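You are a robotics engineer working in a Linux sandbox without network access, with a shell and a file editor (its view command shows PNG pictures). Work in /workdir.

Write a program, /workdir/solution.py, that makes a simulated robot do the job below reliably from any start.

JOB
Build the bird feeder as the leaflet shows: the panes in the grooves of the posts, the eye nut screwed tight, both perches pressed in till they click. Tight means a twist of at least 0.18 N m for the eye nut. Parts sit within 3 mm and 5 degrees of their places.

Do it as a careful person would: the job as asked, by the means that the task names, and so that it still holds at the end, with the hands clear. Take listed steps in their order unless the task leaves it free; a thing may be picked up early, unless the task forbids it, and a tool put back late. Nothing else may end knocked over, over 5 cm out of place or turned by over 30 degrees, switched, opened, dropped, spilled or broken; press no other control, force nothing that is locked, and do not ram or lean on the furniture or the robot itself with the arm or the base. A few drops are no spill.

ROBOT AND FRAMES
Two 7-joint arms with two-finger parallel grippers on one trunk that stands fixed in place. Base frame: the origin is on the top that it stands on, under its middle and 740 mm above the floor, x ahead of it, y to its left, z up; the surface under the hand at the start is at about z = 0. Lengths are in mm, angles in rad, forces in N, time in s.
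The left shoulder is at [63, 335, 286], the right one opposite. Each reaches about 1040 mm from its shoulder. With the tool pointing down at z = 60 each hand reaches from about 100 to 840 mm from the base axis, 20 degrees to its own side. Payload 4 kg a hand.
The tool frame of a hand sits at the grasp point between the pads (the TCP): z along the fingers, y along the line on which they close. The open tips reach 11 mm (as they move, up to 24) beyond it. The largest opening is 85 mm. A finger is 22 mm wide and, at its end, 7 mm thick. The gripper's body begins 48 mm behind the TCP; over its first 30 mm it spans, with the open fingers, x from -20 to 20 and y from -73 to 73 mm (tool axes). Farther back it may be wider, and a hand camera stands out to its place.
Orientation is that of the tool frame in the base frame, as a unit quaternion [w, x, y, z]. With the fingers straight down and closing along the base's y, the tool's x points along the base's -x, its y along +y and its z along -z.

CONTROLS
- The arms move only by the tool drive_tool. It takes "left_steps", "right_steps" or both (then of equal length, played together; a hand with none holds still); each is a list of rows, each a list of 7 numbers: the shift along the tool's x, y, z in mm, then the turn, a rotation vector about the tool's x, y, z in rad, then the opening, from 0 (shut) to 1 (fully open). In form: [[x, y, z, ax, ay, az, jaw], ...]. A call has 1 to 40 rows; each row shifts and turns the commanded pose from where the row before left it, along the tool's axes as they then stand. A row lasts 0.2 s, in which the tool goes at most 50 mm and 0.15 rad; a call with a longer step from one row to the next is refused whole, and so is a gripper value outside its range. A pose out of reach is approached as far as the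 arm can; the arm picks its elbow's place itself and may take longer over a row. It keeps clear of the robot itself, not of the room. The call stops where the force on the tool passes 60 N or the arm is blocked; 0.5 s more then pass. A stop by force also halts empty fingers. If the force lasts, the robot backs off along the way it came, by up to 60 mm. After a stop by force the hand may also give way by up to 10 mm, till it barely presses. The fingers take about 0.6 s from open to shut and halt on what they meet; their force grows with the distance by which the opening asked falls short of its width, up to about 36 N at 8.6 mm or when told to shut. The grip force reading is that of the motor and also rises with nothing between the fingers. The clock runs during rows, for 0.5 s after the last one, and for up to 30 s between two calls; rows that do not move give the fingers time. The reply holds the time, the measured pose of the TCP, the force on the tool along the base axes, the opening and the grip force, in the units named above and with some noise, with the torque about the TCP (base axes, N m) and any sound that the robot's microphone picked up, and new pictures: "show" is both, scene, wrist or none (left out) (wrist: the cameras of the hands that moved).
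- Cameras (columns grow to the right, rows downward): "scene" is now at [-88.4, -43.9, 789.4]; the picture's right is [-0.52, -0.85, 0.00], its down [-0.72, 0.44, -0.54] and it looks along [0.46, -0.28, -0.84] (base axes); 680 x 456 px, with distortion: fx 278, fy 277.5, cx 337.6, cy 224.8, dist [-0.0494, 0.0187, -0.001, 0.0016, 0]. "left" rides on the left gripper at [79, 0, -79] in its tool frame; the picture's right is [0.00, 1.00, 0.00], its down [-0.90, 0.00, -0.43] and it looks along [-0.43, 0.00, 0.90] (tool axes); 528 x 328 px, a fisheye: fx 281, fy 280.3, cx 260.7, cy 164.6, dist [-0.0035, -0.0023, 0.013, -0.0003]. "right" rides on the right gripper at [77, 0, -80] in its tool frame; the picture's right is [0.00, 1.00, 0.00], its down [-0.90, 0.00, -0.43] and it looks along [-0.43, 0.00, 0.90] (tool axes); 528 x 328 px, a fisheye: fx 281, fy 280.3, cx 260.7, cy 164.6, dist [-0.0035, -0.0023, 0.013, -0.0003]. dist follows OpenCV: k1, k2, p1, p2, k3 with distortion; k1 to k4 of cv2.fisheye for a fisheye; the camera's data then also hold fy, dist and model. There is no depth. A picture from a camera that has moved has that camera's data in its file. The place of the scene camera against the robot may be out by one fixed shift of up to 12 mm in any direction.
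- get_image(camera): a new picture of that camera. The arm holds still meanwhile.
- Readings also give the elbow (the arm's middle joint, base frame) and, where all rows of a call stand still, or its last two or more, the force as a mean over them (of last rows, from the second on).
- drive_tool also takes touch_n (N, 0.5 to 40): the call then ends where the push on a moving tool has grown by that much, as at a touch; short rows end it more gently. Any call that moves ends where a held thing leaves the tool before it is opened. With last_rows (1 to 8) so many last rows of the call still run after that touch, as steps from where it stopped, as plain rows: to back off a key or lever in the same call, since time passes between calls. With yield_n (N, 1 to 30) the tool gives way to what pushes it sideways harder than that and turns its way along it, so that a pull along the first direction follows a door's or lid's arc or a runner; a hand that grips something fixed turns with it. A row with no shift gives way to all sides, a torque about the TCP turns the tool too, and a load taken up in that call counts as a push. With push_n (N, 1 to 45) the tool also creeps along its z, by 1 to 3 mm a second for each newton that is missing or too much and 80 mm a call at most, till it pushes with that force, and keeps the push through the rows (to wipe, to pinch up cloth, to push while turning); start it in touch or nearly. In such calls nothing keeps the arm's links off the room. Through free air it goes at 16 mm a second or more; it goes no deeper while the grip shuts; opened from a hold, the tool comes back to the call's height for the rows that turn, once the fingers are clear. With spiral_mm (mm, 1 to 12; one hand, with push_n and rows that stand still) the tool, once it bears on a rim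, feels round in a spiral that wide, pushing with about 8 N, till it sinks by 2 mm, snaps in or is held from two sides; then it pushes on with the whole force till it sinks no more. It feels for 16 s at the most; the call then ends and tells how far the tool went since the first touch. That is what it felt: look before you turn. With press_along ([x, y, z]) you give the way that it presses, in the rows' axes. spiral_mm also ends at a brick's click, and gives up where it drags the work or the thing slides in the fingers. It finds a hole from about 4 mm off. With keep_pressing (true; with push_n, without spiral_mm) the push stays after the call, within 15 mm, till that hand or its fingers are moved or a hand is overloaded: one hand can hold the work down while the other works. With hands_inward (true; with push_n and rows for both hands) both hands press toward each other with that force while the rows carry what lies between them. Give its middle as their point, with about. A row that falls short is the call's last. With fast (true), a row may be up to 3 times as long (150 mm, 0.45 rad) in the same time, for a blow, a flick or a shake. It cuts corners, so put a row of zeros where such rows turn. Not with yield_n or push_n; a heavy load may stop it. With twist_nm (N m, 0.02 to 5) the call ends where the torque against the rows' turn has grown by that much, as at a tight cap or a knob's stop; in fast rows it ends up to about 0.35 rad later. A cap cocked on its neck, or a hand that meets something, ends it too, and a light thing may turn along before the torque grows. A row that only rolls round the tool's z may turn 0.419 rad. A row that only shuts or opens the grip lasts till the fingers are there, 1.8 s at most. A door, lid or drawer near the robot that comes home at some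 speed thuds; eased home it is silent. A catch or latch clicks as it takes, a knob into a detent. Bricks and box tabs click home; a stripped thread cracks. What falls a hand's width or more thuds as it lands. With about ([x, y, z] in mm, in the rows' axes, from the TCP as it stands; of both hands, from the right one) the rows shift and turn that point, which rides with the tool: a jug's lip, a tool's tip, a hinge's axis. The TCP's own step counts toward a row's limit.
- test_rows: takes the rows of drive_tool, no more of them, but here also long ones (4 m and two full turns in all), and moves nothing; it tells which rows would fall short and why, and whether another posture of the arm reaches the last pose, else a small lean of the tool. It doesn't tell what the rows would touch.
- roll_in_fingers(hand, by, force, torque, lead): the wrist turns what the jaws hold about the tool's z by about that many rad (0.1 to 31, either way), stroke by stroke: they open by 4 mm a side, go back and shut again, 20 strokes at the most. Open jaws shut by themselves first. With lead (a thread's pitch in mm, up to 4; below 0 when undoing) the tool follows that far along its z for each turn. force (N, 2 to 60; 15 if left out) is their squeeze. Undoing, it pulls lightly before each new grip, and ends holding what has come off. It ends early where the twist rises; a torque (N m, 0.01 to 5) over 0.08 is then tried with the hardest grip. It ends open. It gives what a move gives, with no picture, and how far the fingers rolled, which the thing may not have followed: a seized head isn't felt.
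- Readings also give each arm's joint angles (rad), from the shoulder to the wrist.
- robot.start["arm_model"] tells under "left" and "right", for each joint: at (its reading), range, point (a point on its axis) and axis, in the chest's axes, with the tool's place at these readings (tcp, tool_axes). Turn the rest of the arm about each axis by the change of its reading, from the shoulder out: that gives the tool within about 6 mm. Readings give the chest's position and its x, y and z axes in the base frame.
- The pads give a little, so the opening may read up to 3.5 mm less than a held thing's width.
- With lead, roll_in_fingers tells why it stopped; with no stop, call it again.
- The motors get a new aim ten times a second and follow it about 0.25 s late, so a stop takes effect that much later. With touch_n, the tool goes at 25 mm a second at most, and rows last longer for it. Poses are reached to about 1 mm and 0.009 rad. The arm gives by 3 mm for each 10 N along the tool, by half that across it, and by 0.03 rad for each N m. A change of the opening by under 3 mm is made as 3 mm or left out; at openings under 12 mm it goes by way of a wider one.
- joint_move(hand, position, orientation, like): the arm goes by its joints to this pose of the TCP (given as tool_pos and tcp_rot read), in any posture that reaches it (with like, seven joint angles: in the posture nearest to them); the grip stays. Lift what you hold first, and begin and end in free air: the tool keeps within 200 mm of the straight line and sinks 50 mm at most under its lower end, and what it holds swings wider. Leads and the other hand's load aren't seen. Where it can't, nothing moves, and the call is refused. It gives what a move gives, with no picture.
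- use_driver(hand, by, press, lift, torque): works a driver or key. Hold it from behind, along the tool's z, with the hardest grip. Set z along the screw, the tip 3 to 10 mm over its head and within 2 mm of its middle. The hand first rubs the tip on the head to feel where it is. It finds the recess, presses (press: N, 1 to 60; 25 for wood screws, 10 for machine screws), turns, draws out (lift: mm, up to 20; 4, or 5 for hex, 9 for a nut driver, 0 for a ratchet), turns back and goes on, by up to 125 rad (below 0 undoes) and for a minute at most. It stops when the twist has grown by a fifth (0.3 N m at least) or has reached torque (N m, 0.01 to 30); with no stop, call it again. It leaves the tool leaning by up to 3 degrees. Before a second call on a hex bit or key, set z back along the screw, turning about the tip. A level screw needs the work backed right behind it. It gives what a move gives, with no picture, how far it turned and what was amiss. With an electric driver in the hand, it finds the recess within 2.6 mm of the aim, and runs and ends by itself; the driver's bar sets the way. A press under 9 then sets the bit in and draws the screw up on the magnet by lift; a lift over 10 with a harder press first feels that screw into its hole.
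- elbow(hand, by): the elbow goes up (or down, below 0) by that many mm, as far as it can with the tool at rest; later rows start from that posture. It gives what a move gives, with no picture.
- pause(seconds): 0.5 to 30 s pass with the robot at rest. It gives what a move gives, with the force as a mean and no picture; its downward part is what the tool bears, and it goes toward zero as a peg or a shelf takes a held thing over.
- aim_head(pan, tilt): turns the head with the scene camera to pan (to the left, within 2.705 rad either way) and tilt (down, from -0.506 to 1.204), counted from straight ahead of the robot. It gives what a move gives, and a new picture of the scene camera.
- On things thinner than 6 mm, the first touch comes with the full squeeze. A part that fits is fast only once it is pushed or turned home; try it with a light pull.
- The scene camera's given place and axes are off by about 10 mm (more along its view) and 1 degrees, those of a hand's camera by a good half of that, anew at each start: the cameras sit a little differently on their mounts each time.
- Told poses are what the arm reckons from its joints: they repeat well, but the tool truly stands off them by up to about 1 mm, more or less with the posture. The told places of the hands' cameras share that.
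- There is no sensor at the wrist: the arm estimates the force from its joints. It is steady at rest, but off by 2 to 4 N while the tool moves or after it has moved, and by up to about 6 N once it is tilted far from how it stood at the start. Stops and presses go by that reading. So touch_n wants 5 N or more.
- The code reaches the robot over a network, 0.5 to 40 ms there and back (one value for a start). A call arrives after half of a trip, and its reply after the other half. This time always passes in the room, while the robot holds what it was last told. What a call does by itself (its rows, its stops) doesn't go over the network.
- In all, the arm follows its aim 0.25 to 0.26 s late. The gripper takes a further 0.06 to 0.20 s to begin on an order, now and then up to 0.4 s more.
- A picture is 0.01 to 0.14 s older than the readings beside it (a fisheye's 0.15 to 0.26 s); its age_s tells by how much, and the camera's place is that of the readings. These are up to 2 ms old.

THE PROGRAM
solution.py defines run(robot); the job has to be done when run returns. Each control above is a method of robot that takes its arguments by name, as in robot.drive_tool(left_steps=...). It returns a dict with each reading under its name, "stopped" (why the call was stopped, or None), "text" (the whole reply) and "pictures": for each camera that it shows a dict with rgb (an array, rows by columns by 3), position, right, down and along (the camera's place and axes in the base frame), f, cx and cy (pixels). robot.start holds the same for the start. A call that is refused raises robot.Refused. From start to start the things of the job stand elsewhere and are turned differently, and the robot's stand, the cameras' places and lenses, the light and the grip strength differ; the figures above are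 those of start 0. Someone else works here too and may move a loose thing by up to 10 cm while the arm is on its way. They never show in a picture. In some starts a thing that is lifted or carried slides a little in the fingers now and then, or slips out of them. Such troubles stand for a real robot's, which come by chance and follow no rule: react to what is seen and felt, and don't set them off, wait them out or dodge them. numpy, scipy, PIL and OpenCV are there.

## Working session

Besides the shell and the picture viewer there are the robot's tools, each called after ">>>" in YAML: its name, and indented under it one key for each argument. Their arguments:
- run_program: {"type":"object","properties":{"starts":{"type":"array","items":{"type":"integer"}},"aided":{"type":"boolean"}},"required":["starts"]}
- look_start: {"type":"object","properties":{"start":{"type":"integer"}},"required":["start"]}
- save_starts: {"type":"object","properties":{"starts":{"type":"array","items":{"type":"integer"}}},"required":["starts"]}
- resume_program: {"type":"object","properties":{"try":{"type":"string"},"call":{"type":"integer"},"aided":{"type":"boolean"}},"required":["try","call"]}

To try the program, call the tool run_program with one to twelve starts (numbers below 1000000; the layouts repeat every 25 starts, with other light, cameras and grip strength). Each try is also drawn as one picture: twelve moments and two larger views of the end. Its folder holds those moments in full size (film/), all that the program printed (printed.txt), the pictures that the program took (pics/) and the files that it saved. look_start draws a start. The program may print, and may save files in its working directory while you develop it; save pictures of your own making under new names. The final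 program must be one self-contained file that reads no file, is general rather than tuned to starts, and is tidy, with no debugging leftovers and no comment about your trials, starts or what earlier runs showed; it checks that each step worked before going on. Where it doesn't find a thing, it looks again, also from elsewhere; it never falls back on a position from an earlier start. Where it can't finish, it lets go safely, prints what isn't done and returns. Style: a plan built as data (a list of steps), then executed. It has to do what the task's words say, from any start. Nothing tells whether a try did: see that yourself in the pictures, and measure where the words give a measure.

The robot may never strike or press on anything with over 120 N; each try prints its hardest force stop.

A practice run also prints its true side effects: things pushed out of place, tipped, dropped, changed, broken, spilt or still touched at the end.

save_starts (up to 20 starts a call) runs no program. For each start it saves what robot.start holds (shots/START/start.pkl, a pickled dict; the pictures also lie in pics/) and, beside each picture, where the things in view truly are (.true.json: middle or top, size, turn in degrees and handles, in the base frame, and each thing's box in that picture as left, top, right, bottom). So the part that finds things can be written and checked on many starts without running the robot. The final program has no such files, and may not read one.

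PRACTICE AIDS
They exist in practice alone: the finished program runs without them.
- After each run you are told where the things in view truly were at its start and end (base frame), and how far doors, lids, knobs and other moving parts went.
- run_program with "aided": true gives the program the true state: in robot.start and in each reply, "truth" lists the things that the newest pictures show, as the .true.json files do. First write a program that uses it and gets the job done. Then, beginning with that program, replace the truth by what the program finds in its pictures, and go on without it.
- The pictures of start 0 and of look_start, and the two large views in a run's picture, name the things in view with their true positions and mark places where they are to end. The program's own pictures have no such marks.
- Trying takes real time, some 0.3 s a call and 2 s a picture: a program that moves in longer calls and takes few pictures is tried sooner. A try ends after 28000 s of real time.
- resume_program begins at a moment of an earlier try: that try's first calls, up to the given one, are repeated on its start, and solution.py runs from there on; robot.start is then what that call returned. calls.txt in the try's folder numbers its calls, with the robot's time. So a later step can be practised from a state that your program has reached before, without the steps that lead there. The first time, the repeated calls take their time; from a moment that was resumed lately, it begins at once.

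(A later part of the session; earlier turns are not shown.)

```bash
cd /workdir; cat src/10_geometry.py src/20_parts.py src/25_kinds.py
```

```text
"""Builds the bird feeder of the leaflet with the right arm, guided by its hand camera.

Lengths are in mm. A pose is a 4 x 4 matrix; angles given to helpers are in degrees.
"""
import itertools
from dataclasses import dataclass

import cv2
import numpy as np
from scipy.optimize import least_squares
from scipy.spatial import ConvexHull, cKDTree
from scipy.spatial.transform import Rotation


# ---------------------------------------------------------------- poses

def shift(x=0.0, y=0.0, z=0.0):
    pose = np.eye(4)
    pose[:3, 3] = x, y, z
    return pose


def turn(axis, degrees):
    pose = np.eye(4)
    pose[:3, :3] = Rotation.from_euler(axis, degrees, degrees=True).as_matrix()
    return pose


def twist(step):
    """The pose of a shift (mm) and a rotation vector (rad)."""
    pose = shift(*step[:3])
    pose[:3, :3] = cv2.Rodrigues(np.array(step[3:6], float))[0]
    return pose


def untwist(pose):
    return np.r_[pose[:3, 3], Rotation.from_matrix(pose[:3, :3]).as_rotvec()]


def inv(pose):
    out = np.eye(4)
    out[:3, :3] = pose[:3, :3].T
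    out[:3, 3] = -pose[:3, 3] @ pose[:3, :3]
    return out


def apply(pose, points):
    return np.asarray(points, float) @ pose[:3, :3].T + pose[:3, 3]


def unit(vectors):
    return vectors / (np.linalg.norm(vectors, axis=-1, keepdims=True) + 1e-12)


def wrap(degrees, period=360.0):
    return (degrees + period / 2) % period - period / 2


def heading(vector):
    return np.degrees(np.arctan2(vector[1], vector[0]))


def angle_between(a, b):
    return np.degrees(np.arccos(np.clip(unit(a) @ unit(b), -1, 1)))


def blend(a, b, share):
    """The pose part of the way from a to b: straight in place, even in turn."""
    pose = a @ twist(np.r_[0, 0, 0, share * untwist(inv(a) @ b)[3:]])
    pose[:3, 3] = a[:3, 3] + share * (b[:3, 3] - a[:3, 3])
    return pose


def raised(pose, by):
    return shift(z=by) @ pose


def some(rows, count):
    """So many of the rows, spread evenly."""
    return rows[np.unique(np.linspace(0, len(rows) - 1, count).astype(int))]


DOWN = turn("y", 180)
UP = np.array([0.0, 0.0, 1.0])
SIDES = (-1, 1)


# ---------------------------------------------------------------- shapes

def block(x, y, z):
    return np.array(list(itertools.product(x, y, z)), float)


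def square(half, z):
    return np.array([(half, half, z), (-half, half, z), (-half, -half, z), (half, -half, z)], float)


def circle(radius, z, count=16):
    a = np.arange(count) * 2 * np.pi / count
    return np.c_[radius * np.cos(a), radius * np.sin(a), np.full(count, float(z))]


class Shape:
    """Convex solids, which hide and collide, and marks: points on lines that show in a picture.

    A mark with a radius lies on the middle line of a round bar and stands for one side of its outline.
    The skin is points on the solids, the core is points inside them.
    """

    def __init__(self, colours=(), spacing=3.0):
        self.colours, self.spacing = colours, spacing
        self.solids, self.balls = [], []
        self.skin, self.core = np.zeros((0, 3)), np.zeros((0, 3))
        self.low, self.high = np.zeros(3), np.zeros(3)
        self.marks = np.zeros((0, 9))

    def solid(self, *corners, skin=7.0):
        corners = np.vstack(corners)
        hull = ConvexHull(corners)
        _, first = np.unique(hull.equations.round(4), axis=0, return_index=True)
        self.solids.append(hull.equations[first])
        middle = (corners.min(0) + corners.max(0)) / 2
        self.balls.append((middle, np.linalg.norm(corners - middle, axis=1).max()))
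        points = []
        for a, b, c in corners[hull.simplices]:
            n = int(max(map(np.linalg.norm, (a - b, b - c, c - a))) / skin) + 1
            i, j = np.triu_indices(n + 1)
            points.append(a + np.outer(i, b - a) / n + np.outer(j - i, c - a) / n)
        points = np.vstack([corners] + points)
        _, first = np.unique(np.round(points / (0.8 * skin)), axis=0, return_index=True)
        self.skin = np.vstack([self.skin, corners, points[first]])
        self.core = np.vstack([self.core, middle + 0.7 * (points[first] - middle)])
        self.low, self.high = self.skin.min(0), self.skin.max(0)
        return self

    def _mark(self, points, tangents, radii, taper=0.0):
        for side in SIDES if np.any(radii) else (0,):
            label = self.marks[-1, 8] + 1 if len(self.marks) else 0
            ones = np.ones((len(points), 1))
            rows = np.c_[points, ones * tangents, side * radii * ones[:, 0], ones * (taper, label)]
            self.marks = np.vstack([self.marks, rows])
        return self

    def line(self, a, b, radius=0.0, taper=0.0):
        a, b = np.array(a, float), np.array(b, float)
        length = np.linalg.norm(b - a)
        n = int(np.clip(length / self.spacing + 0.3, 1, 12 + length / (3 * self.spacing)))
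        margin = min(0.5, 1.2 / length)
        shares = margin + (1 - 2 * margin) * (np.arange(n) + 0.5) / n
        return self._mark(a + np.outer(shares, b - a), unit(b - a), radius - taper * length * shares, taper)

    def loop(self, corners):
        for a, b in zip(corners, np.roll(corners, -1, axis=0)):
            self.line(a, b)
        return self

    def ring(self, radius, pose, thickness=0.0, count=24):
        points = circle(radius, 0, count)
        return self._mark(apply(pose, points), unit(np.cross(UP, points)) @ pose[:3, :3].T, thickness)

    def prism(self, low, high):
        """A solid between two outlines, with all its edges marked."""
        self.solid(low, high).loop(low).loop(high)
        for a, b in zip(low, high):
            self.line(a, b)
        return self

    def box(self, x, y, z):
        corners = block(x, y, z)
        return self.prism(corners[[0, 2, 6, 4]], corners[[1, 3, 7, 5]])

    def add(self, other, pose):
        """Takes in the solids and marks of a shape that stands at a pose in this one's frame."""
        self.solids += [planes @ inv(pose) for planes in other.solids]
        self.balls += [(apply(pose, middle), radius) for middle, radius in other.balls]
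        points, tangents, rest = np.split(other.marks, [3, 6], axis=1)
        labels = (0, 0, self.marks[:, 8].max(initial=-1) + 1)
        self.marks = np.vstack([self.marks, np.c_[apply(pose, points), tangents @ pose[:3, :3].T, rest + labels]])
        return self

    def distance(self, points, within=40.0):
        """How far the nearest of the points is from the solids; it never tells too much."""
        best = within
        for planes, (middle, radius) in zip(self.solids, self.balls):
            near = points[np.sum((points - middle) ** 2, axis=1) < (radius + max(best, 0)) ** 2]
            if len(near):
                best = min(best, (near @ planes[:, :3].T + planes[:, 3]).max(1).min())
        return best

    def gap(self, other, pose, within=40.0):
        """The room between this shape and another one that stands at a pose in its frame."""
        for a, b, where in ((self, other, pose), (other, self, inv(pose))):
            points = apply(where, b.skin)
            points = points[np.all((points > a.low - abs(within)) & (points < a.high + abs(within)), axis=1)]
            if not len(points):
                break
            within = a.distance(points, within)
        return within

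    def cast(self, eye, ways, grow=0.0):
        """How far rays from the eye go till they meet the solids, grown by so much, and the face that they meet."""
        depth, face = np.full(len(ways), np.inf), np.zeros(len(ways), int)
        for number, (planes, (middle, radius)) in enumerate(zip(self.solids, self.balls)):
            along = ways @ (middle - eye)
            near = np.flatnonzero(np.sum((middle - eye) ** 2) - along ** 2 < (radius + 2 * abs(grow)) ** 2)
            if len(near):
                rate = ways[near] @ planes[:, :3].T
                rate[np.abs(rate) < 1e-9] = 1e-9
                cut = (grow - planes[:, :3] @ eye - planes[:, 3]) / rate
                entries = np.where(rate < 0, cut, 0)
                enter = entries.max(1)
                hit = (0 < enter) & (enter < np.where(rate > 0, cut, np.inf).min(1).clip(None, depth[near]))
                depth[near[hit]], face[near[hit]] = enter[hit], 100 * number + entries[hit].argmax(1)
        return depth, face

    def hides(self, eye, points, grow):
        return self.cast(eye, unit(points - eye), grow)[0] < np.linalg.norm(points - eye, axis=1)


# ---------------------------------------------------------------- the kit

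DECK, RAIL_TOP, WALL_TOP, ROD_TOP, ROD_RADIUS = 18.0, 33.0, 30.0, 201.0, 3.0
SOCKET_AT, SOCKET_HALF = 46.0, 6.0
NOTCH_AT, NOTCH_HALF, NOTCH_FLOOR, RAIL_AT = 108.0, 5.3, 22.0, 70.0
POST_LENGTH, POST_HALF, TENON, TENON_HALF = 131.0, 8.95, 16.0, 5.7
GROOVE_HALF, GROOVE_DEPTH, SILL = 2.0, 4.0, 12.0
PANE_HALF, PANE_HEIGHT, PANE_THICK, BEVEL = 40.5, 100.0, 3.0, 2.0
CONE_RADIUS, CONE_RIM, CONE_SKIRT, CONE_HEIGHT, NECK_RADIUS, BORE = 29.9, 3.0, 22.0, 40.0, 8.8, 4.2
ROOF_HALF, ROOF_RIM, ROOF_EAVE, RIM_OUT, RIM_IN = 82.0, 6.0, 12.0, 61.8, 57.5
KNOB_FOOT, KNOB_HALF, ROOF_HEIGHT = 46.0, 17.0, 68.0
NUT_RADIUS, NUT_BASE, NUT_NECK, EYE_AT, EYE_RADIUS, EYE_WIRE = 9.8, 8.2, 14.0, 25.1, 10.8, 2.6
PERCH_HALF, PERCH_RADIUS = 82.0, 5.0
BOARD_X, BOARD_Y, BOARD_TOP = 149.7, 134.6, 8.0
RACK_AT, RACK_HALF, RACK_LONG, RACK_TOP, RACK_PITCH = 105.0, 16.0, 119.8, 25.8, 65.0
SLOTS_NEAR, SLOTS_FAR, SLOTS_APART, SLOT_HALF, BAR_HALF, BAR_OUT, BAR_TOP = -100.0, 0.0, 62.0, 2.2, 35.0, 10.1, 23.8

# A colour is red and blue against green, as logarithms counted from those of the table, and their scatter.
TABLE_WOOD, RED_WOOD, PALE_WOOD = (0.0, 0.0, 0.04), (0.155, 0.09, 0.075), (-0.14, 0.11, 0.05)
CREAM, GREEN, BRASS = (-0.27, 0.33, 0.04), (-0.71, 0.16, 0.12), (-0.09, -0.26, 0.12)
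GLASS, GLASS_OVER_WOOD = (-0.38, 0.37, 0.1), (-0.09, 0.26, 0.06)


def floor_shape():
    """The rod stands on the origin; the rails run along x."""
    shape = Shape([RED_WOOD], 4.0)
    inner, outer = NOTCH_AT - NOTCH_HALF, NOTCH_AT + NOTCH_HALF
    shape.solid(block((-75, 75), (-65, 65), (0, DECK)), skin=12)
    shape.solid(circle(ROD_RADIUS, DECK, 8), circle(ROD_RADIUS, ROD_TOP, 8), skin=4)
    shape.line((0, 0, ROD_TOP - 20), (0, 0, ROD_TOP - 2), ROD_RADIUS)
    for side in SIDES:
        y = (side * (RAIL_AT - 5), side * (RAIL_AT + 5))
        shape.solid(block((-122, 122), y, (0, NOTCH_FLOOR)))
        shape.solid(block((side * 75, side * 83), (-65, 65), (0, WALL_TOP)))
        for x in ((-122, -outer), (-inner, inner), (outer, 122)):
            shape.solid(block(x, y, (NOTCH_FLOOR - 1, RAIL_TOP)))
            shape.loop(block(x, y, (RAIL_TOP,))[[0, 1, 3, 2]])
        for x in (75, 83):
            shape.line((side * x, -62, WALL_TOP), (side * x, 62, WALL_TOP))
        for other in SIDES:
            shape.loop(square(SOCKET_HALF, DECK) + (side * SOCKET_AT, other * SOCKET_AT, 0))
    return shape


def post_shape():
    """The foot of the tenon is the origin; the grooves face +x and +y."""
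    shape = Shape([RED_WOOD], 3.0)
    h, g, deep, sill = POST_HALF, GROOVE_HALF, POST_HALF - GROOVE_DEPTH, TENON + SILL
    shape.solid(square(h, TENON), square(h, POST_LENGTH)).solid(square(4, 0), square(TENON_HALF, 3), square(TENON_HALF, TENON + 1))
    outline = [(-h, -h), (h, -h), (h, -g), (deep, -g), (deep, g), (h, g),
               (h, h), (g, h), (g, deep), (-g, deep), (-g, h), (-h, h)]
    shape.loop(np.array([(x, y, POST_LENGTH) for x, y in outline])).loop(square(h, TENON)).loop(square(TENON_HALF, 3))
    for x, y in outline:
        if h in (abs(x), abs(y)):
            shape.line((x, y, TENON if abs(x) == abs(y) else sill), (x, y, POST_LENGTH))
    return shape.line((h, -g, sill), (h, g, sill)).line((-g, h, sill), (g, h, sill))


def pane_shape():
    """The middle of the bevelled lower edge is the origin; y is across the glass."""
    shape = Shape([GLASS, GLASS_OVER_WOOD], 4.0)
    w, t = PANE_HALF, PANE_THICK / 2
    foot = block((BEVEL - w, w - BEVEL), (-0.5, 0.5), (0,))
    shape.solid(foot, block((-w, w), (-t, t), (BEVEL, PANE_HEIGHT))).loop(foot[[0, 1, 3, 2]])
    shape.loop(block((-w, w), (-t, t), (PANE_HEIGHT,))[[0, 1, 3, 2]])
    for x, y in itertools.product(SIDES, SIDES):
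        shape.line((x * w, y * t, BEVEL), (x * w, y * t, PANE_HEIGHT))
    return shape


def cone_shape():
    shape = Shape([GREEN], 2.5)
    shape.solid(circle(CONE_RADIUS, 0), circle(CONE_RADIUS, CONE_RIM), circle(NECK_RADIUS, CONE_SKIRT))
    shape.solid(circle(NECK_RADIUS, CONE_SKIRT - 1), circle(NECK_RADIUS, CONE_HEIGHT))
    shape.ring(CONE_RADIUS, shift(), count=48).ring(CONE_RADIUS, shift(z=CONE_RIM), count=48)
    shape.ring(NECK_RADIUS, shift(z=CONE_SKIRT)).ring(NECK_RADIUS - 0.5, shift(z=CONE_HEIGHT))
    shape.line((0, 0, CONE_RIM), (0, 0, CONE_SKIRT), CONE_RADIUS, (CONE_RADIUS - NECK_RADIUS) / (CONE_SKIRT - CONE_RIM))
    return shape.line((0, 0, CONE_SKIRT), (0, 0, CONE_HEIGHT), NECK_RADIUS).ring(BORE, shift(z=CONE_HEIGHT), count=16)


def roof_shape():
    """A rim under the eaves goes round the posts."""
    shape = Shape([GREEN], 5.0)
    under, eave, foot = square(ROOF_HALF, ROOF_RIM), square(ROOF_HALF, ROOF_EAVE), square(KNOB_HALF, KNOB_FOOT)
    shape.solid(under, eave, foot).solid(square(RIM_OUT, 0), square(RIM_OUT, ROOF_RIM + 1), skin=12)
    shape.loop(under).loop(eave).loop(square(RIM_OUT, 0)).loop(square(RIM_IN, 0))
    shape.prism(foot, square(KNOB_HALF, ROOF_HEIGHT - 2)).ring(3.4, shift(z=ROOF_HEIGHT), count=12)
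    for a, b in zip(eave, foot):
        shape.line(a, b)
    return shape


def nut_shape():
    """The eye stands in the plane of x and z."""
    shape = Shape([BRASS], 2.0)
    shape.solid(circle(NUT_RADIUS, 0), circle(NUT_RADIUS, NUT_BASE), circle(6, NUT_NECK))
    eye = shift(z=EYE_AT) @ turn("x", 90)
    middles = apply(eye, circle(EYE_RADIUS, 0, 8))
    for a, b in zip(middles, np.roll(middles, 1, axis=0)):
        bead = block((-1, 1), (-2.2, 2.2), (-1, 1))
        shape.solid(a + bead, b + bead)
    shape.ring(EYE_RADIUS, eye, EYE_WIRE, 32).ring(NUT_RADIUS, shift()).ring(NUT_RADIUS, shift(z=NUT_BASE))
    return shape.line((0, 0, 0), (0, 0, NUT_BASE), NUT_RADIUS)


def board_shape(*colours):
    corners = block((-BOARD_X, BOARD_X), (-BOARD_Y, BOARD_Y), (0, BOARD_TOP))
    return Shape(colours, 5.0).solid(corners, skin=18).loop(corners[[1, 3, 7, 5]])


def stand_on(shape, x, y, top):
    """Adds a block to a board, with the edges of its top marked."""
    corners = block(x, y, (BOARD_TOP - 1, top))
    return shape.solid(corners).loop(corners[[1, 3, 7, 5]])


def rack_holes():
    return [(RACK_AT, RACK_PITCH * k) for k in (-1.5, -0.5, 0.5, 1.5)]


def pane_slots():
    return list(itertools.product((SLOTS_NEAR, SLOTS_FAR), (-SLOTS_APART, SLOTS_APART)))


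def rack_shape():
    """The board with the rack of posts and the slots for the panes."""
    shape = stand_on(board_shape(CREAM, PALE_WOOD), (RACK_AT - RACK_HALF, RACK_AT + RACK_HALF), (-RACK_LONG, RACK_LONG), RACK_TOP)
    for x, y in rack_holes():
        shape.loop(square(SOCKET_HALF, RACK_TOP) + (x, y, 0))
    for (x, y), side in itertools.product(pane_slots(), SIDES):
        stand_on(shape, (x + side * SLOT_HALF, x + side * BAR_OUT), (y - BAR_HALF, y + BAR_HALF), BAR_TOP)
    return shape


def perch_shape():
    """It lies along x, about the origin."""
    shape = Shape([PALE_WOOD], 3.0)
    ends = [shift(x=side * PERCH_HALF) @ turn("y", 90) for side in SIDES]
    shape.solid(*(apply(end, circle(PERCH_RADIUS, 0, 12)) for end in ends), skin=5)
    for end in ends:
        shape.ring(PERCH_RADIUS, end, count=14)
    return shape.line((-PERCH_HALF, 0, 0), (PERCH_HALF, 0, 0), PERCH_RADIUS)


def fingertip(gap):
    """How far the tips reach beyond the grasp point at this opening."""
    return np.sqrt(57.2 ** 2 - (gap / 2 - 4.9) ** 2) - 32.4


def hand_shape(gap):
    """The gripper with its camera and the wrist, in the tool frame."""
    shape = Shape()
    half, tip = gap / 2, fingertip(gap)
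    knuckle = (62 + 0.3 * gap - 0.0027 * gap ** 2, -64 - 0.27 * gap)
    for s in SIDES:
        shape.solid(block((-11, 11), (s * half, s * (half + 7)), (tip - 38, tip)), skin=4)
        shape.solid(block((-8, 8), (s * (half + 6), s * (half + 13.5)), (tip - 42, tip - 7)), skin=4)
        heel = [(half + 1, tip - 39), (half + 27, tip - 42), (half + 32, tip - 47)]
        shape.solid([(x, s * y, z) for x in (-14, 14) for y, z in
                     heel + [knuckle, (knuckle[0] - 4, knuckle[1] - 7), (34, -93), (8, -76)]])
        shape.solid([(x, s * y, z) for x in (-20, 20) for y, z in
                     [(half + 1, tip - 41), (half + 15, tip - 43), (20, -80), (7, -76)]])
    shape.solid(block((-20, 20), (-25, 25), (-48,)), block((-20, 20), (-42, 42), (-80, -102)))
    shape.solid(circle(39, -100, 12), circle(47, -190, 12), circle(47, -340, 12), skin=11)
    shape.solid([(x, y, z) for y in (-16, 16) for x, z in ((68, -94), (90, -83), (99, -104), (77, -115))])
    shape.solid([(x, y, z) for y in (-7, 7) for x, z in ((36, -118), (36, -126), (72, -103), (74, -110))])
    shape.solid(block((35, 74), (-47, 47), (-140, -167)), skin=10)
    return shape.solid(block((-62, -36), (-20, 20), (-83, -118)), skin=10)


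FLOOR, POST, PANE = floor_shape(), post_shape(), pane_shape()
CONE, ROOF, NUT, PERCH = cone_shape(), roof_shape(), nut_shape(), perch_shape()
RACK, BOARD = rack_shape(), board_shape(CREAM)
LEAFLET = Shape([CREAM]).solid(block((120, 185), (-540, 20), (0, 275)), block((358,), (-540, 20), (0,)), skin=25)
HANDS = {}


def hand(gap):
    gap = int(np.clip(round(gap / 2) * 2, 0, 86))
    if gap not in HANDS:
        HANDS[gap] = hand_shape(gap)
    return HANDS[gap]


# ---------------------------------------------------------------- how each part is held and where it belongs

def spins(count, axis="z"):
    return [turn(axis, 360 * k / count) for k in range(count)]


def upended(height):
    return shift(z=height) @ turn("y", 180)


@dataclass(eq=False)
class Grip:
    pose: np.ndarray        # of the tool, on the part
    width: float            # between the pads
    opening: float          # of the fingers on their way in and out
    feel: bool = False      # the fingertips go down till they touch what the part lies on


def hold(place, yaw=0.0, lean=0.0, reach=0.0):
    """The tool's pose on a part. It leans towards its camera, and the place lies so far beyond the TCP."""
    return shift(*place) @ turn("z", yaw) @ turn("y", -lean) @ DOWN @ shift(z=-reach)


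def reach_for(width, depth, slant):
    """The reach at which slanting fingers end so far under a place."""
    slant = np.radians(slant)
    return fingertip(width) - (depth - 11 * abs(np.sin(slant))) / np.cos(slant)


def lying_grips(heights, yaws, leans, width, opening, depth, feel=False):
    """Grips for a part that lies on its side."""
    return [Grip(hold((0, 0, z), yaw, lean, reach_for(width, depth, 90 - abs(lean))), width, opening, feel)
            for lean in leans for z in heights for yaw in yaws]


@dataclass(eq=False)
class Kind:
    name: str
    shape: Shape
    turns: list             # turns that leave it as it was
    tells: tuple = (1, 1, 1)  # the axes about which a turn of it shows
    twins: list = ()        # turns that leave it nearly as it was
    lies: list = ()         # ways in which it can come to rest
    grips: list = ()        # the best first; a thing with none is not lifted
    spare_grips: list = ()  # these only serve to stand it up again
    seats: list = ()        # poses in the floor's frame
    entry: float = 0.0      # how far above its seat it begins to engage
    slides: float = 0.0     # from how far above its seat it slides home by itself
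    slender: bool = False   # the hand's own camera does not show well enough how it is held


QUARTERS, UPRIGHT, PRONE = (180, 270, 0, 90), np.eye(4), turn("x", 90)
ROOF_AT, NUT_AT = 127.0, 195.0

FLOORS = Kind("floor", FLOOR, spins(2))
RACKS = Kind("board with the rack", RACK, spins(1), twins=spins(2)[1:])
BOARDS = Kind("plain board", BOARD, spins(2))
CONES = Kind(
    "seed cone", CONE, spins(24), tells=(1, 1, 0), lies=[UPRIGHT, turn("x", 118), turn("x", 118)],
    grips=[Grip(hold((0, 0, 39.5), lean=45, reach=12), 2 * NECK_RADIUS, 34)]
    + lying_grips([33], [0], (-70, -85, -100, 70, 85, 100), 2 * NECK_RADIUS, 30, 6),
    seats=[shift(z=DECK)], entry=ROD_TOP - DECK, slides=120)
POSTS = Kind(
    "post", POST, spins(1), twins=spins(4)[1:] + [upended(POST_LENGTH) @ spin for spin in spins(4)], lies=[PRONE],
    grips=[Grip(hold((0, 0, 123), yaw), 2 * POST_HALF, 34) for yaw in QUARTERS]
    + lying_grips((116, 96, 76), QUARTERS, (45, 60, -45, -60, 75, -75, 90), 2 * POST_HALF, 28, 6.5),
    seats=[spin @ shift(-SOCKET_AT, -SOCKET_AT, DECK - TENON) for spin in spins(4)], entry=TENON, slender=True)
PANES = Kind(
    "pane", PANE, spins(2), twins=[upended(PANE_HEIGHT)], lies=[PRONE],
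    grips=[Grip(hold((x, 0, 110)), PANE_THICK, 16) for x in (-22, 22)]
    + lying_grips((86, 66), [90], (60, -60, 75, -75, 45, -45, 90, -90), 2 * PANE_HALF, 85, 0.5, feel=True),
    seats=[spin @ shift(0, -SOCKET_AT, DECK + SILL) for spin in spins(4)], entry=POST_LENGTH - TENON - SILL,
    slides=65, slender=True)
ROOFS = Kind(
    "roof", ROOF, spins(4), lies=[UPRIGHT],
    grips=[Grip(hold((0, 0, 72)), 2 * KNOB_HALF, 52)],
    seats=[shift(z=ROOF_AT)], entry=ROD_TOP - ROOF_AT)
NUTS = Kind(
    "eye nut", NUT, spins(2), lies=[UPRIGHT, turn("x", 105), turn("y", 82)],
    grips=[Grip(hold((0, 0, 40)), 2 * EYE_WIRE, 38)],
    spare_grips=lying_grips([EYE_AT], [0], (50, -50, 65, -65), 2 * EYE_WIRE, 20, 9)
    + lying_grips([EYE_AT], [90], (60, -60, 75, -75), 2 * (EYE_RADIUS + EYE_WIRE), 38, 2, feel=True),
    seats=[shift(z=NUT_AT)], entry=ROD_TOP - NUT_AT)
PERCHES = Kind(
    "perch", PERCH, [a @ b for a in spins(2) for b in spins(24, "x")], tells=(0, 1, 1), lies=[UPRIGHT],
    grips=[Grip(hold((x, 0, 0), lean=lean, reach=reach_for(2 * PERCH_RADIUS, depth, lean)), 2 * PERCH_RADIUS, 20)
           for lean in (0, 42, -42, 55, -55, 30, -30) for x in (0, 15, -15, 30, -30) for depth in (7, 3)],
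    seats=[spin @ shift(NOTCH_AT, 0, NOTCH_FLOOR + PERCH_RADIUS) @ turn("z", 90) for spin in spins(2)],
    entry=11.0, slides=6.0)
```

```bash
cd /workdir; cat src/30_vision.py src/35_search.py
```

```text
# ---------------------------------------------------------------- pictures

def tones_of(rgb):
    return np.log((rgb[..., ::2] + 4.0) / (rgb[..., 1:2] + 4.0))


def likeness(tones, colours):
    """How likely these tones are on a thing of these colours."""
    return sum(np.exp(-0.5 * np.sum((tones - (red, blue)) ** 2, axis=-1) / scatter ** 2) / scatter ** 2
               for red, blue, scatter in colours)


def table_tone(pictures):
    """The tone of the wooden table in some pictures, which tells the camera's colour cast."""
    tones = np.vstack([tones_of(cv2.GaussianBlur(picture["rgb"], (0, 0), 1.5)[::3, ::3]).reshape(-1, 2)
                       for picture in pictures])
    tone = np.array([0.33, -0.52])
    for scatter in np.linspace(0.07, 0.03, 12):
        tone = np.average(tones, 0, likeness(tones, [(*tone, scatter)]) + 1e-12)
    return tone


class View:
    """A picture of a hand's fisheye camera. The mount holds the error of the camera's told place."""

    def __init__(self, picture, tool, gap, mount, cast):
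        self.rgb = np.asarray(picture["rgb"], np.float32)
        self.smooth = cv2.GaussianBlur(self.rgb, (0, 0), 0.6)
        self.tones = tones_of(cv2.GaussianBlur(self.rgb, (0, 0), 0.9)) - cast
        self.tones[self.smooth[..., 1] > 246] = CREAM[:2]       # only the boards are pale enough to burn out
        self.told = shift(*picture["position"])
        axes = np.array([picture[key] for key in ("right", "down", "along")]).T
        self.told[:3, :3] = Rotation.from_matrix(axes).as_matrix()
        self.focal = np.array([picture["f"], picture["fy"]])
        self.centre = np.array([picture["cx"], picture["cy"]])
        self.lens = np.array(picture["dist"])
        self.size = np.array(self.rgb.shape[1::-1])
        self.tool, self.gap, self.mount = tool, gap, mount

    @property
    def camera(self):
        return self.told @ twist(self.mount)

    def _spread(self, angle):
        k, a = self.lens, angle ** 2
        return 1 + a * (k[0] + a * (k[1] + a * (k[2] + a * k[3])))

    def project(self, points, camera=None):
        local = apply(inv(self.camera if camera is None else camera), points)
        off = np.hypot(local[..., 0], local[..., 1]) + 1e-9
        angle = np.arctan2(off, local[..., 2])
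        return local[..., :2] * (angle * self._spread(angle) / off)[..., None] * self.focal + self.centre

    def rays(self, pixels):
        flat = (np.asarray(pixels, float) - self.centre) / self.focal
        seen = np.linalg.norm(flat, axis=-1) + 1e-9
        angle = seen
        for _ in range(6):
            angle = seen / self._spread(angle)
        local = np.concatenate([flat * (np.sin(angle) / seen)[..., None], np.cos(angle)[..., None]], axis=-1)
        return local @ self.camera[:3, :3].T

    def inside(self, pixels, margin=4):
        return np.all((pixels > margin) & (pixels < self.size - 1 - margin), axis=-1)

    def hidden(self, points, others):
        eye = self.camera[:3, 3]
        out = np.zeros(len(points), bool)
        for shape, pose, grow in [(fingers(self.gap), self.tool, 1.0)] + [(*other, 0.5) for other in others]:
            back = inv(pose)
            out |= shape.hides(apply(back, eye), apply(back, points), grow)
        return out

    def compare(self, pixels, shape, others):
        """For some pixels: how far off the known things are, which of their faces shows, and how much
        rather (0 to 1) the colour is that of the shape than theirs."""
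        rays, eye = self.rays(pixels), self.camera[:3, 3]
        columns, rows = pixels.round().astype(int).T
        tones = self.tones[rows, columns]
        depth, face, theirs = np.full(len(rays), 1e4), np.full(len(rays), -1), likeness(tones, [TABLE_WOOD])
        for number, (other, pose) in enumerate([(fingers(self.gap), self.tool), *others]):
            far, faces = other.cast(apply(inv(pose), eye), rays @ pose[:3, :3])
            front = far < depth
            depth[front], face[front] = far[front], faces[front] + 10000 * number
            theirs[front] = likeness(tones[front], other.colours)
        its = likeness(tones, shape.colours)
        return depth, face, its / (its + theirs + 3.0)

    def colouring(self, shape, pose, others):
        """How well the colours bear a shape out, at each point of its core that this picture shows."""
        points = apply(pose, some(shape.core, 150))
        pixels = self.project(points)
        points, pixels = points[self.inside(pixels)], pixels[self.inside(pixels)]
        depth, _, colour = self.compare(pixels, shape, others)
        return colour[np.linalg.norm(points - self.camera[:3, 3], axis=1) < depth]

    def outline(self, shape, pose, others=()):
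        """The marks of a shape that this picture shows: their places on it, pixels, normals and labels."""
        eye = apply(inv(pose), self.camera[:3, 3])
        points, tangents, radii, tapers, labels = np.split(shape.marks, [3, 6, 7, 8], axis=1)
        ahead = np.sum((eye - points) * tangents, axis=1, keepdims=True)
        sight = eye - points - ahead * tangents
        lean = (np.abs(radii) - tapers * ahead) / (np.linalg.norm(sight, axis=1, keepdims=True) + 1e-9)
        outward = np.sign(radii) * unit(np.cross(tangents, sight)) * np.sqrt((1 - lean ** 2).clip(0)) + unit(sight) * lean
        points, tangents = points + np.abs(radii) * outward, unit(tangents - tapers * outward)
        pixels = self.project(apply(pose, points))
        run = self.project(apply(pose, points + 0.1 * tangents)) - pixels
        scale = 0.1 * self.focal[0] / np.linalg.norm(points - eye, axis=1)
        keep = self.inside(pixels) & (np.linalg.norm(run, axis=1) > 0.12 * scale) & (np.abs(lean[:, 0]) < 1)
        keep[keep] = ~shape.hides(eye, points[keep], -0.12)
        keep[keep] = ~self.hidden(apply(pose, points[keep]), others)
        return points[keep], pixels[keep], unit(run[keep])[:, ::-1] * (1, -1), labels[keep, 0]

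    def slopes(self, pixels, normals, reach):
        """How fast the colour changes along the normals, at half-pixel steps: the steps, slopes and their peaks."""
        steps = np.arange(-reach - 1.0, reach + 1.01, 0.5)
        line = pixels[:, None] + steps[:, None] * normals[:, None]
        sideways = normals[:, None, ::-1] * (1, -1)
        colours = sum(cv2.remap(self.smooth, (line + side * sideways).astype(np.float32), None, cv2.INTER_CUBIC,
                                borderMode=cv2.BORDER_REPLICATE) for side in (-1, 0, 1)) / 3
        slope = np.linalg.norm(colours[:, 2:] - colours[:, :-2], axis=2)
        return steps[2:-2], slope, (slope[:, 1:-1] >= slope[:, :-2]) & (slope[:, 1:-1] > slope[:, 2:])

    def edges(self, pixels, normals, reach):
        """How far along its normal the likeliest edge lies from each pixel, and how clear it is (0 to 1)."""
        steps, slope, peaks = self.slopes(pixels, normals, reach)
        merit = np.sqrt(slope[:, 1:-1]) * peaks * np.exp(-0.5 * (steps / (0.7 * reach)) ** 2)
        rows, best = np.arange(len(pixels)), merit.argmax(1)
        a, b, c = (slope[rows, best + k] for k in range(3))
        offset = steps[best] + 0.25 * ((c - a) / np.maximum(2 * b - a - c, 1e-6)).clip(-1, 1)
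        return offset, clearness(b) * (merit.max(1) > 0)


def clearness(slope):
    return ((slope - 3.0) / 12.0).clip(0, 1)


FINGERS = {}


def fingers(gap):
    """The part of the hand that its own camera sees."""
    whole = hand(gap)
    if whole not in FINGERS:
        FINGERS[whole] = Shape()
        FINGERS[whole].solids, FINGERS[whole].balls = whole.solids[:9], whole.balls[:9]
    return FINGERS[whole]


def crowding(pixels, normals, labels):
    """For each mark, the distance across to the nearest other line that runs beside it."""
    room = np.full(len(pixels), 9.0)
    i, j = cKDTree(pixels).query_pairs(12.0, output_type="ndarray").T
    beside = (labels[i] != labels[j]) & (np.abs(np.sum(normals[i] * normals[j], axis=1)) > 0.95)
    i, j = i[beside], j[beside]
    across = np.abs(np.sum((pixels[i] - pixels[j]) * normals[i], axis=1))
    apart = across > 0.15
    np.minimum.at(room, np.r_[i[apart], j[apart]], np.r_[across[apart], across[apart]])
    return room


def weights_of(pixels, normals, labels):
    """Marks count for less on a long line, and where another line runs close beside them."""
    apart = ((crowding(pixels, normals, labels) - 1.0) / 2.5).clip(0.3, 1)
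    return apart * (1 + np.bincount(labels.astype(int))[labels.astype(int)] / 6.0) ** -0.5


def match(view, shape, pose, others, reach):
    """Pairs the marks of a shape with edges in a picture: points, edge pixels, normals, weights and hits."""
    points, pixels, normals, labels = view.outline(shape, pose, others)
    if not len(points):
        return points, pixels, normals, np.zeros(0), np.zeros(0)
    offset, clear = view.edges(pixels, normals, reach)
    return (points, pixels + offset[:, None] * normals, normals, clear * weights_of(pixels, normals, labels),
            (np.abs(offset) < 1.0) * (clear > 0.15))


SCATTER = np.random.default_rng(0).standard_normal((1500, 6)) * np.linspace(0, 1.3, 1500)[:, None] ** 0.3


def sweep(shape, pivot, rest, views, slack, others, reach=24):
    """The step about the pivot that lays the most marks on edges, found by trying many at once."""
    rates, profiles = [], []
    for view in views:
        points, pixels, normals, labels = view.outline(shape, pivot @ rest, others)
        if len(points):
            moved = [view.project(apply(pivot @ twist(step) @ rest, points)) for step in np.diag(slack / 50)]
            rates.append(50 * np.sum((np.array(moved) - pixels) * normals, axis=2))
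            _, slope, peaks = view.slopes(pixels, normals, reach)
            profiles.append(np.sqrt(slope[:, 1:-1].clip(4, 60) - 4) / 6 * peaks * weights_of(pixels, normals, labels)[:, None])
    if not rates:
        return np.zeros(6)
    rates, profiles = np.hstack(rates), np.vstack(profiles).astype(np.float32)
    rows = np.arange(len(profiles))
    best = np.zeros((1, 6))
    for spread, blur, keep in ((1.0, 3.0, 6), (0.3, 2.0, 3), (0.1, 1.4, 1)):
        soft = cv2.filter2D(profiles, -1, np.exp(-0.5 * (np.arange(-8, 9) / blur) ** 2)[None]).clip(None, profiles.max())
        soft -= soft.mean(1, keepdims=True)
        soft[:, [0, -1]] = 0
        trials = np.vstack([best, np.resize(best, SCATTER.shape) + spread * SCATTER])
        columns = (2 * (trials @ rates + reach)).round().clip(0, 4 * reach).astype(int)
        merit = soft[rows, columns].sum(1) - 0.15 * np.sum(trials ** 2, axis=1)
        best = trials[np.argsort(-merit)[:keep]]
    return best[0] * slack


def solve(residuals, start, slack, softness):
    """Robust least squares about zero; slack is how far each unknown may be expected from it."""
    x = start.copy()
    for _ in range(3):
        r = residuals(x)
        steps = np.diag(slack.clip(None, 1.0) * 1e-3)
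        jacobian = np.array([(residuals(x + step)[0] - r[0]) / step.sum() for step in steps]).T
        weight = r[1] ** 2 / (1 + (r[0] / softness) ** 2) / 0.4 ** 2
        normal = jacobian.T @ (jacobian * weight[:, None]) + np.diag(slack ** -2.0)
        x = x - np.linalg.solve(normal, jacobian.T @ (weight * r[0]) + x / slack ** 2)
    return x


def spread(slack):
    return np.r_[slack[:3], np.radians(slack[3:])] + 1e-4


def misses(pairs, pose, mount=None):
    """How far the marks of a shape at this pose lie from the edges that they were paired with, and their weights."""
    offs = [np.sum((view.project(apply(pose, points), None if mount is None else view.told @ twist(mount)) - edges)
                   * normals, axis=1) for view, points, edges, normals, _, _ in pairs]
    return np.concatenate(offs), np.concatenate([pair[4] for pair in pairs])


def share_found(pairs):
    found = np.concatenate([pair[5] for pair in pairs])
    return found.sum() / max(len(found), 12)


def fit(shape, pose, views, slack, others=(), pivot=None):
    """Refines a pose on the edges in some pictures; returns it and the share of its marks that were found.

    The slack (mm, then degrees) holds along the axes of the pivot, a pose that is the shape's own if left out.
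    """
    pivot = pose if pivot is None else pivot
    rest, slack = inv(pivot) @ pose, spread(slack)
    step = sweep(shape, pivot, rest, views, slack, others)
    for reach in (2.5, 1.5, 1.5):
        pairs = [(view, *match(view, shape, pivot @ twist(step) @ rest, others, reach)) for view in views]
        step = solve(lambda x: misses(pairs, pivot @ twist(x) @ rest), step, slack, 0.3 * reach)
    return pivot @ twist(step) @ rest, share_found(pairs)


def fit_mount(shape, pose, views, slack, others, seen):
    """As fit, but it also mends the mount that the views share, in place. Each view has seen the shape at some pose."""
    mount = views[0].mount
    seen = [fit(shape, where, [view], (2, 2, 3, 0.5, 0.5, 1), others)[0] for view, where in zip(views, seen)]
    step, slack = np.r_[np.zeros(6), mount], np.r_[spread(slack), 8, 8, 8, 0.012, 0.012, 0.012]
    for reach, softness in ((1.5, 8.0), (3.0, 1.0), (2.0, 0.6), (1.5, 0.45)):
        pairs = [(view, *match(view, shape, where, others, reach)) for view, where in zip(views, seen)]
        step = solve(lambda x: misses(pairs, pose @ twist(x), x[6:]), step, slack, softness)
        mount[:] = step[6:]
        seen = [pose @ twist(step)] * len(views)
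    return seen[0], share_found(pairs)


def colour_share(shape, pose, views, others):
    """About 1 where the colours show the shape, 0.5 where it is of a colour with what is behind it, 0 where not."""
    colours = np.concatenate([view.colouring(shape, pose, others) for view in views])
    return colours.sum() / max(len(colours), 5)


def support(shape, pose, views, others):
    """How much more of a shape's outline is seen than is missing."""
    total = 0.0
    for view in views:
        _, pixels, normals, labels = view.outline(shape, pose, others)
        if len(pixels):
            offset, clear = view.edges(pixels, normals, 1.5)
            total += np.sum((np.sqrt(clear) * np.exp(-offset ** 2) - 0.5) * weights_of(pixels, normals, labels))
    return total


# ---------------------------------------------------------------- searching for a thing

CHANCE = np.random.default_rng(1)
BEARINGS, UNSEEN = 8, 0.3
LEVELS = (0.0, BOARD_TOP, BOARD_TOP, DECK)
CLIMB = ((9, 5, 150), (7, 5, 100), (5, 3, 80), (4, 3, 60), (3, 3, 40), (2.5, 1, 36), (2, 1, 30), (1.2, 1, 30))


def on_table(points):
    return np.all((points > (300, -780, -1)) & (points < (712, 380, 260)), axis=-1)


class Chart:
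    """Half-size maps of what a picture holds beside the known things: a shape's colour, and edges by bearing."""

    def __init__(self, view, shape, others):
        self.view, self.shape = view, shape
        grid = np.stack(np.meshgrid(*(np.arange(0, size - 1, 2.0) for size in view.size)), axis=-1)
        maps = view.compare(grid.reshape(-1, 2), shape, others)
        self.depth, face, self.colour = (np.float32(each).reshape(grid.shape[:2]) for each in maps)
        known = cv2.morphologyEx(face, cv2.MORPH_GRADIENT, np.ones((3, 3))) > 0
        dx, dy = (cv2.Sobel(view.smooth, -1, *order, scale=1 / 8) for order in ((1, 0), (0, 1)))
        slopes = [np.linalg.norm(dy * np.cos(a) - dx * np.sin(a), axis=2) for a in np.arange(BEARINGS) * np.pi / BEARINGS]
        edges = [clearness(slopes[k] - 1.5 * slopes[k - BEARINGS // 2]) for k in range(BEARINGS)]
        edges = [cv2.resize(edge, known.shape[::-1], interpolation=cv2.INTER_AREA) * ~known for edge in edges]
        self.edges = {width: np.array([np.maximum(cv2.GaussianBlur(cv2.dilate(edge, np.ones((width, width))), (0, 0), 0.4 * width),
                                                  UNSEEN * known) for edge in edges]) for width in (5, 3, 1)}

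    def cells(self, points):
        """The pixels of some points, their rows and columns in the maps, and whether the picture shows them."""
        pixels = self.view.project(points)
        columns, rows = np.moveaxis((pixels / 2).round().clip(0, self.view.size // 2 - 1).astype(int), -1, 0)
        far = np.linalg.norm(points - self.view.camera[:3, 3], axis=-1)
        return pixels, rows, columns, self.view.inside(pixels) & (far < self.depth[rows, columns] + 4)

    def colour_at(self, points):
        _, rows, columns, shown = self.cells(points)
        return np.where(shown, self.colour[rows, columns], UNSEEN)

    def colour_merit(self, turns, places):
        return self.colour_at(some(self.shape.core, 10) @ turns.transpose(0, 2, 1) + places[:, None]).mean(1)

    def edge_merit(self, turns, places, width):
        marks = some(self.shape.marks, 24 if width > 1 else 60)
        points, tangents = (marks[:, k:k + 3] @ turns.transpose(0, 2, 1) for k in (0, 3))
        points += places[:, None]
        points += marks[:, 6:7] * unit(np.cross(tangents, self.view.camera[:3, 3] - points))
        pixels, rows, columns, shown = self.cells(points)
        run = self.view.project(points + tangents) - pixels
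        bearings = (np.arctan2(run[..., 1], run[..., 0]) * BEARINGS / np.pi).round().astype(int) % BEARINGS
        return np.where(shown, self.edges[width][bearings, rows, columns], 0.6 * UNSEEN).mean(1)


def scattered(kind, seeds, count, tumbled):
    """Random poses that each cover one of the seeds: at rest on a level, or also slanting and higher up."""
    shape = kind.shape
    slant = CHANCE.normal(size=(count, 3)) * (1, 1, 0) * CHANCE.choice((0, 0.15, 0.5), (count, 1)) * tumbled
    turns = Rotation.from_euler("z", CHANCE.uniform(0, 2 * np.pi, (count, 1))) * Rotation.from_rotvec(slant)
    turns = turns.as_matrix() @ CHANCE.choice(kind.lies if tumbled else [np.eye(4)], count)[:, :3, :3]
    places = CHANCE.choice(seeds, count) - np.einsum("nij,nj->ni", turns, CHANCE.choice(shape.core, count))
    resting = -(turns[:, 2] @ shape.skin[ConvexHull(shape.skin).vertices].T).min(1)
    resting += CHANCE.choice(LEVELS, count) * bool(kind.grips)
    places[:, 2] = np.where(CHANCE.random(count) < 0.25 * tumbled, np.maximum(places[:, 2], resting), resting)
    return turns, places


def climb(charts, kind, turns, places, tumbled):
    """Shakes each pose about, less and less, and keeps what suits the pictures better."""
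    middle, size = (kind.shape.low + kind.shape.high) / 2, np.linalg.norm(kind.shape.high - kind.shape.low)
    freedom = np.array([1, 1, bool(kind.grips), tumbled, tumbled, 1]) / np.repeat([1, 0.4 * size], 3)
    for stride, width, keep in CLIMB:
        steps = CHANCE.normal(size=(len(turns), 30, 6)) * freedom * stride * np.linspace(0, 1.5, 30)[:, None]
        middles = (places + turns @ middle)[:, None] + steps[..., :3]
        turns = Rotation.from_rotvec(steps[..., 3:].reshape(-1, 3)).as_matrix() @ turns.repeat(30, axis=0)
        places = middles.reshape(-1, 3) - turns @ middle
        merits = sum(chart.edge_merit(turns, places, width) + 0.6 * chart.colour_merit(turns, places) for chart in charts)
        best = merits.reshape(-1, 30).argmax(1) + 30 * np.arange(len(steps))
        best = best[np.argsort(-merits[best])[:keep]]
        turns, places = turns[best], places[best]
    return [np.vstack([np.c_[axes, place], (0, 0, 0, 1)]) for axes, place in zip(turns, places)]


def guesses(kind, views, others, middle, radius, tumbled):
    """Rough poses near a place where the pictures may show a thing of this kind, the likeliest first."""
    charts = [Chart(view, kind.shape, others) for view in views]
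    seeds = CHANCE.uniform(-1, 1, (250000, 3)) * (radius, radius, 0) + (*middle[:2], 0)
    seeds[:, 2] = CHANCE.exponential(35 if tumbled else 20, len(seeds))
    seeds = seeds[on_table(seeds)]
    colours = np.prod([chart.colour_at(seeds) for chart in charts], axis=0) ** (1 / len(charts))
    odds = (colours - UNSEEN - 0.03).clip(1e-4) ** 2
    turns, places = scattered(kind, CHANCE.choice(seeds, 3000, p=odds / odds.sum()), 180000 if tumbled else 45000, tumbled)
    merits = sum(chart.colour_merit(turns, places) for chart in charts)
    best = np.argsort(-merits)[:len(merits) // 3]
    turns, places, merits = turns[best], places[best], merits[best]
    merits = 0.6 * merits + sum(chart.edge_merit(turns, places, 5) for chart in charts)
    best = np.argsort(-merits)[:240]
    poses = []
    for pose in climb(charts, kind, turns[best], places[best], tumbled):
        if len(poses) < 5 and all(apart(kind, pose, other) > 5 for other in poses):
            poses.append(pose)
            yield pose


def apart(kind, a, b):
    """How far two poses of a thing are from each other, at its farthest point."""
    points = some(kind.shape.skin, 30)
    return min(np.linalg.norm(apply(a @ spin, points) - apply(b, points), axis=1).max() for spin in kind.turns)


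SURE, QUITE_SURE = 0.55, 0.7


def sureness(shape, pose, share, views, others):
    """How well both edges and colours bear a fitted pose out (0 to 1)."""
    return share * min(colour_share(shape, pose, views, others) / 0.36, 1.0)


def recognise(kind, poses, views, slack, others):
    """Fits a thing near each of some poses, and then as its twins; returns the best pose and how sure it is.

    The slack is across and up (mm), then in tilt (degrees).
    """
    shape = kind.shape
    middle, size = (shape.low + shape.high) / 2, np.linalg.norm((shape.high - shape.low)[:2])

    def refined(pose, across, up, tilt):
        spin = np.clip(np.degrees(2 * across / size), 3, 20) if pose[2, 2] > 0.9 else 3
        pivot = shift(*apply(pose, middle))
        pose, share = fit(shape, pose, views, (across, across, up, tilt, tilt, spin), others, pivot)
        return pose, sureness(shape, pose, share, views, others) * on_table(apply(pose, middle))

    def clashes(pose):
        return any(other.distance(apply(inv(where) @ pose, shape.core), 0.0) < -2.5 for other, where in others
                   if other is not LEAFLET)

    found = [refined(pose, *slack) for pose in poses]
    best = max(found, key=lambda each: each[1] - (len(found) > 1 and clashes(each[0])), default=(None, 0.0))
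    if kind.twins and best[1] > 0.6 * SURE:
        found = [best] + [refined(best[0] @ twin, 1.5, *slack[1:]) for twin in kind.twins if (best[0] @ twin)[2, 2] > -0.7]
        best = max(found, key=lambda each: (each[0][2, 2] > -0.7, support(shape, each[0], views, others)))
    return best
```

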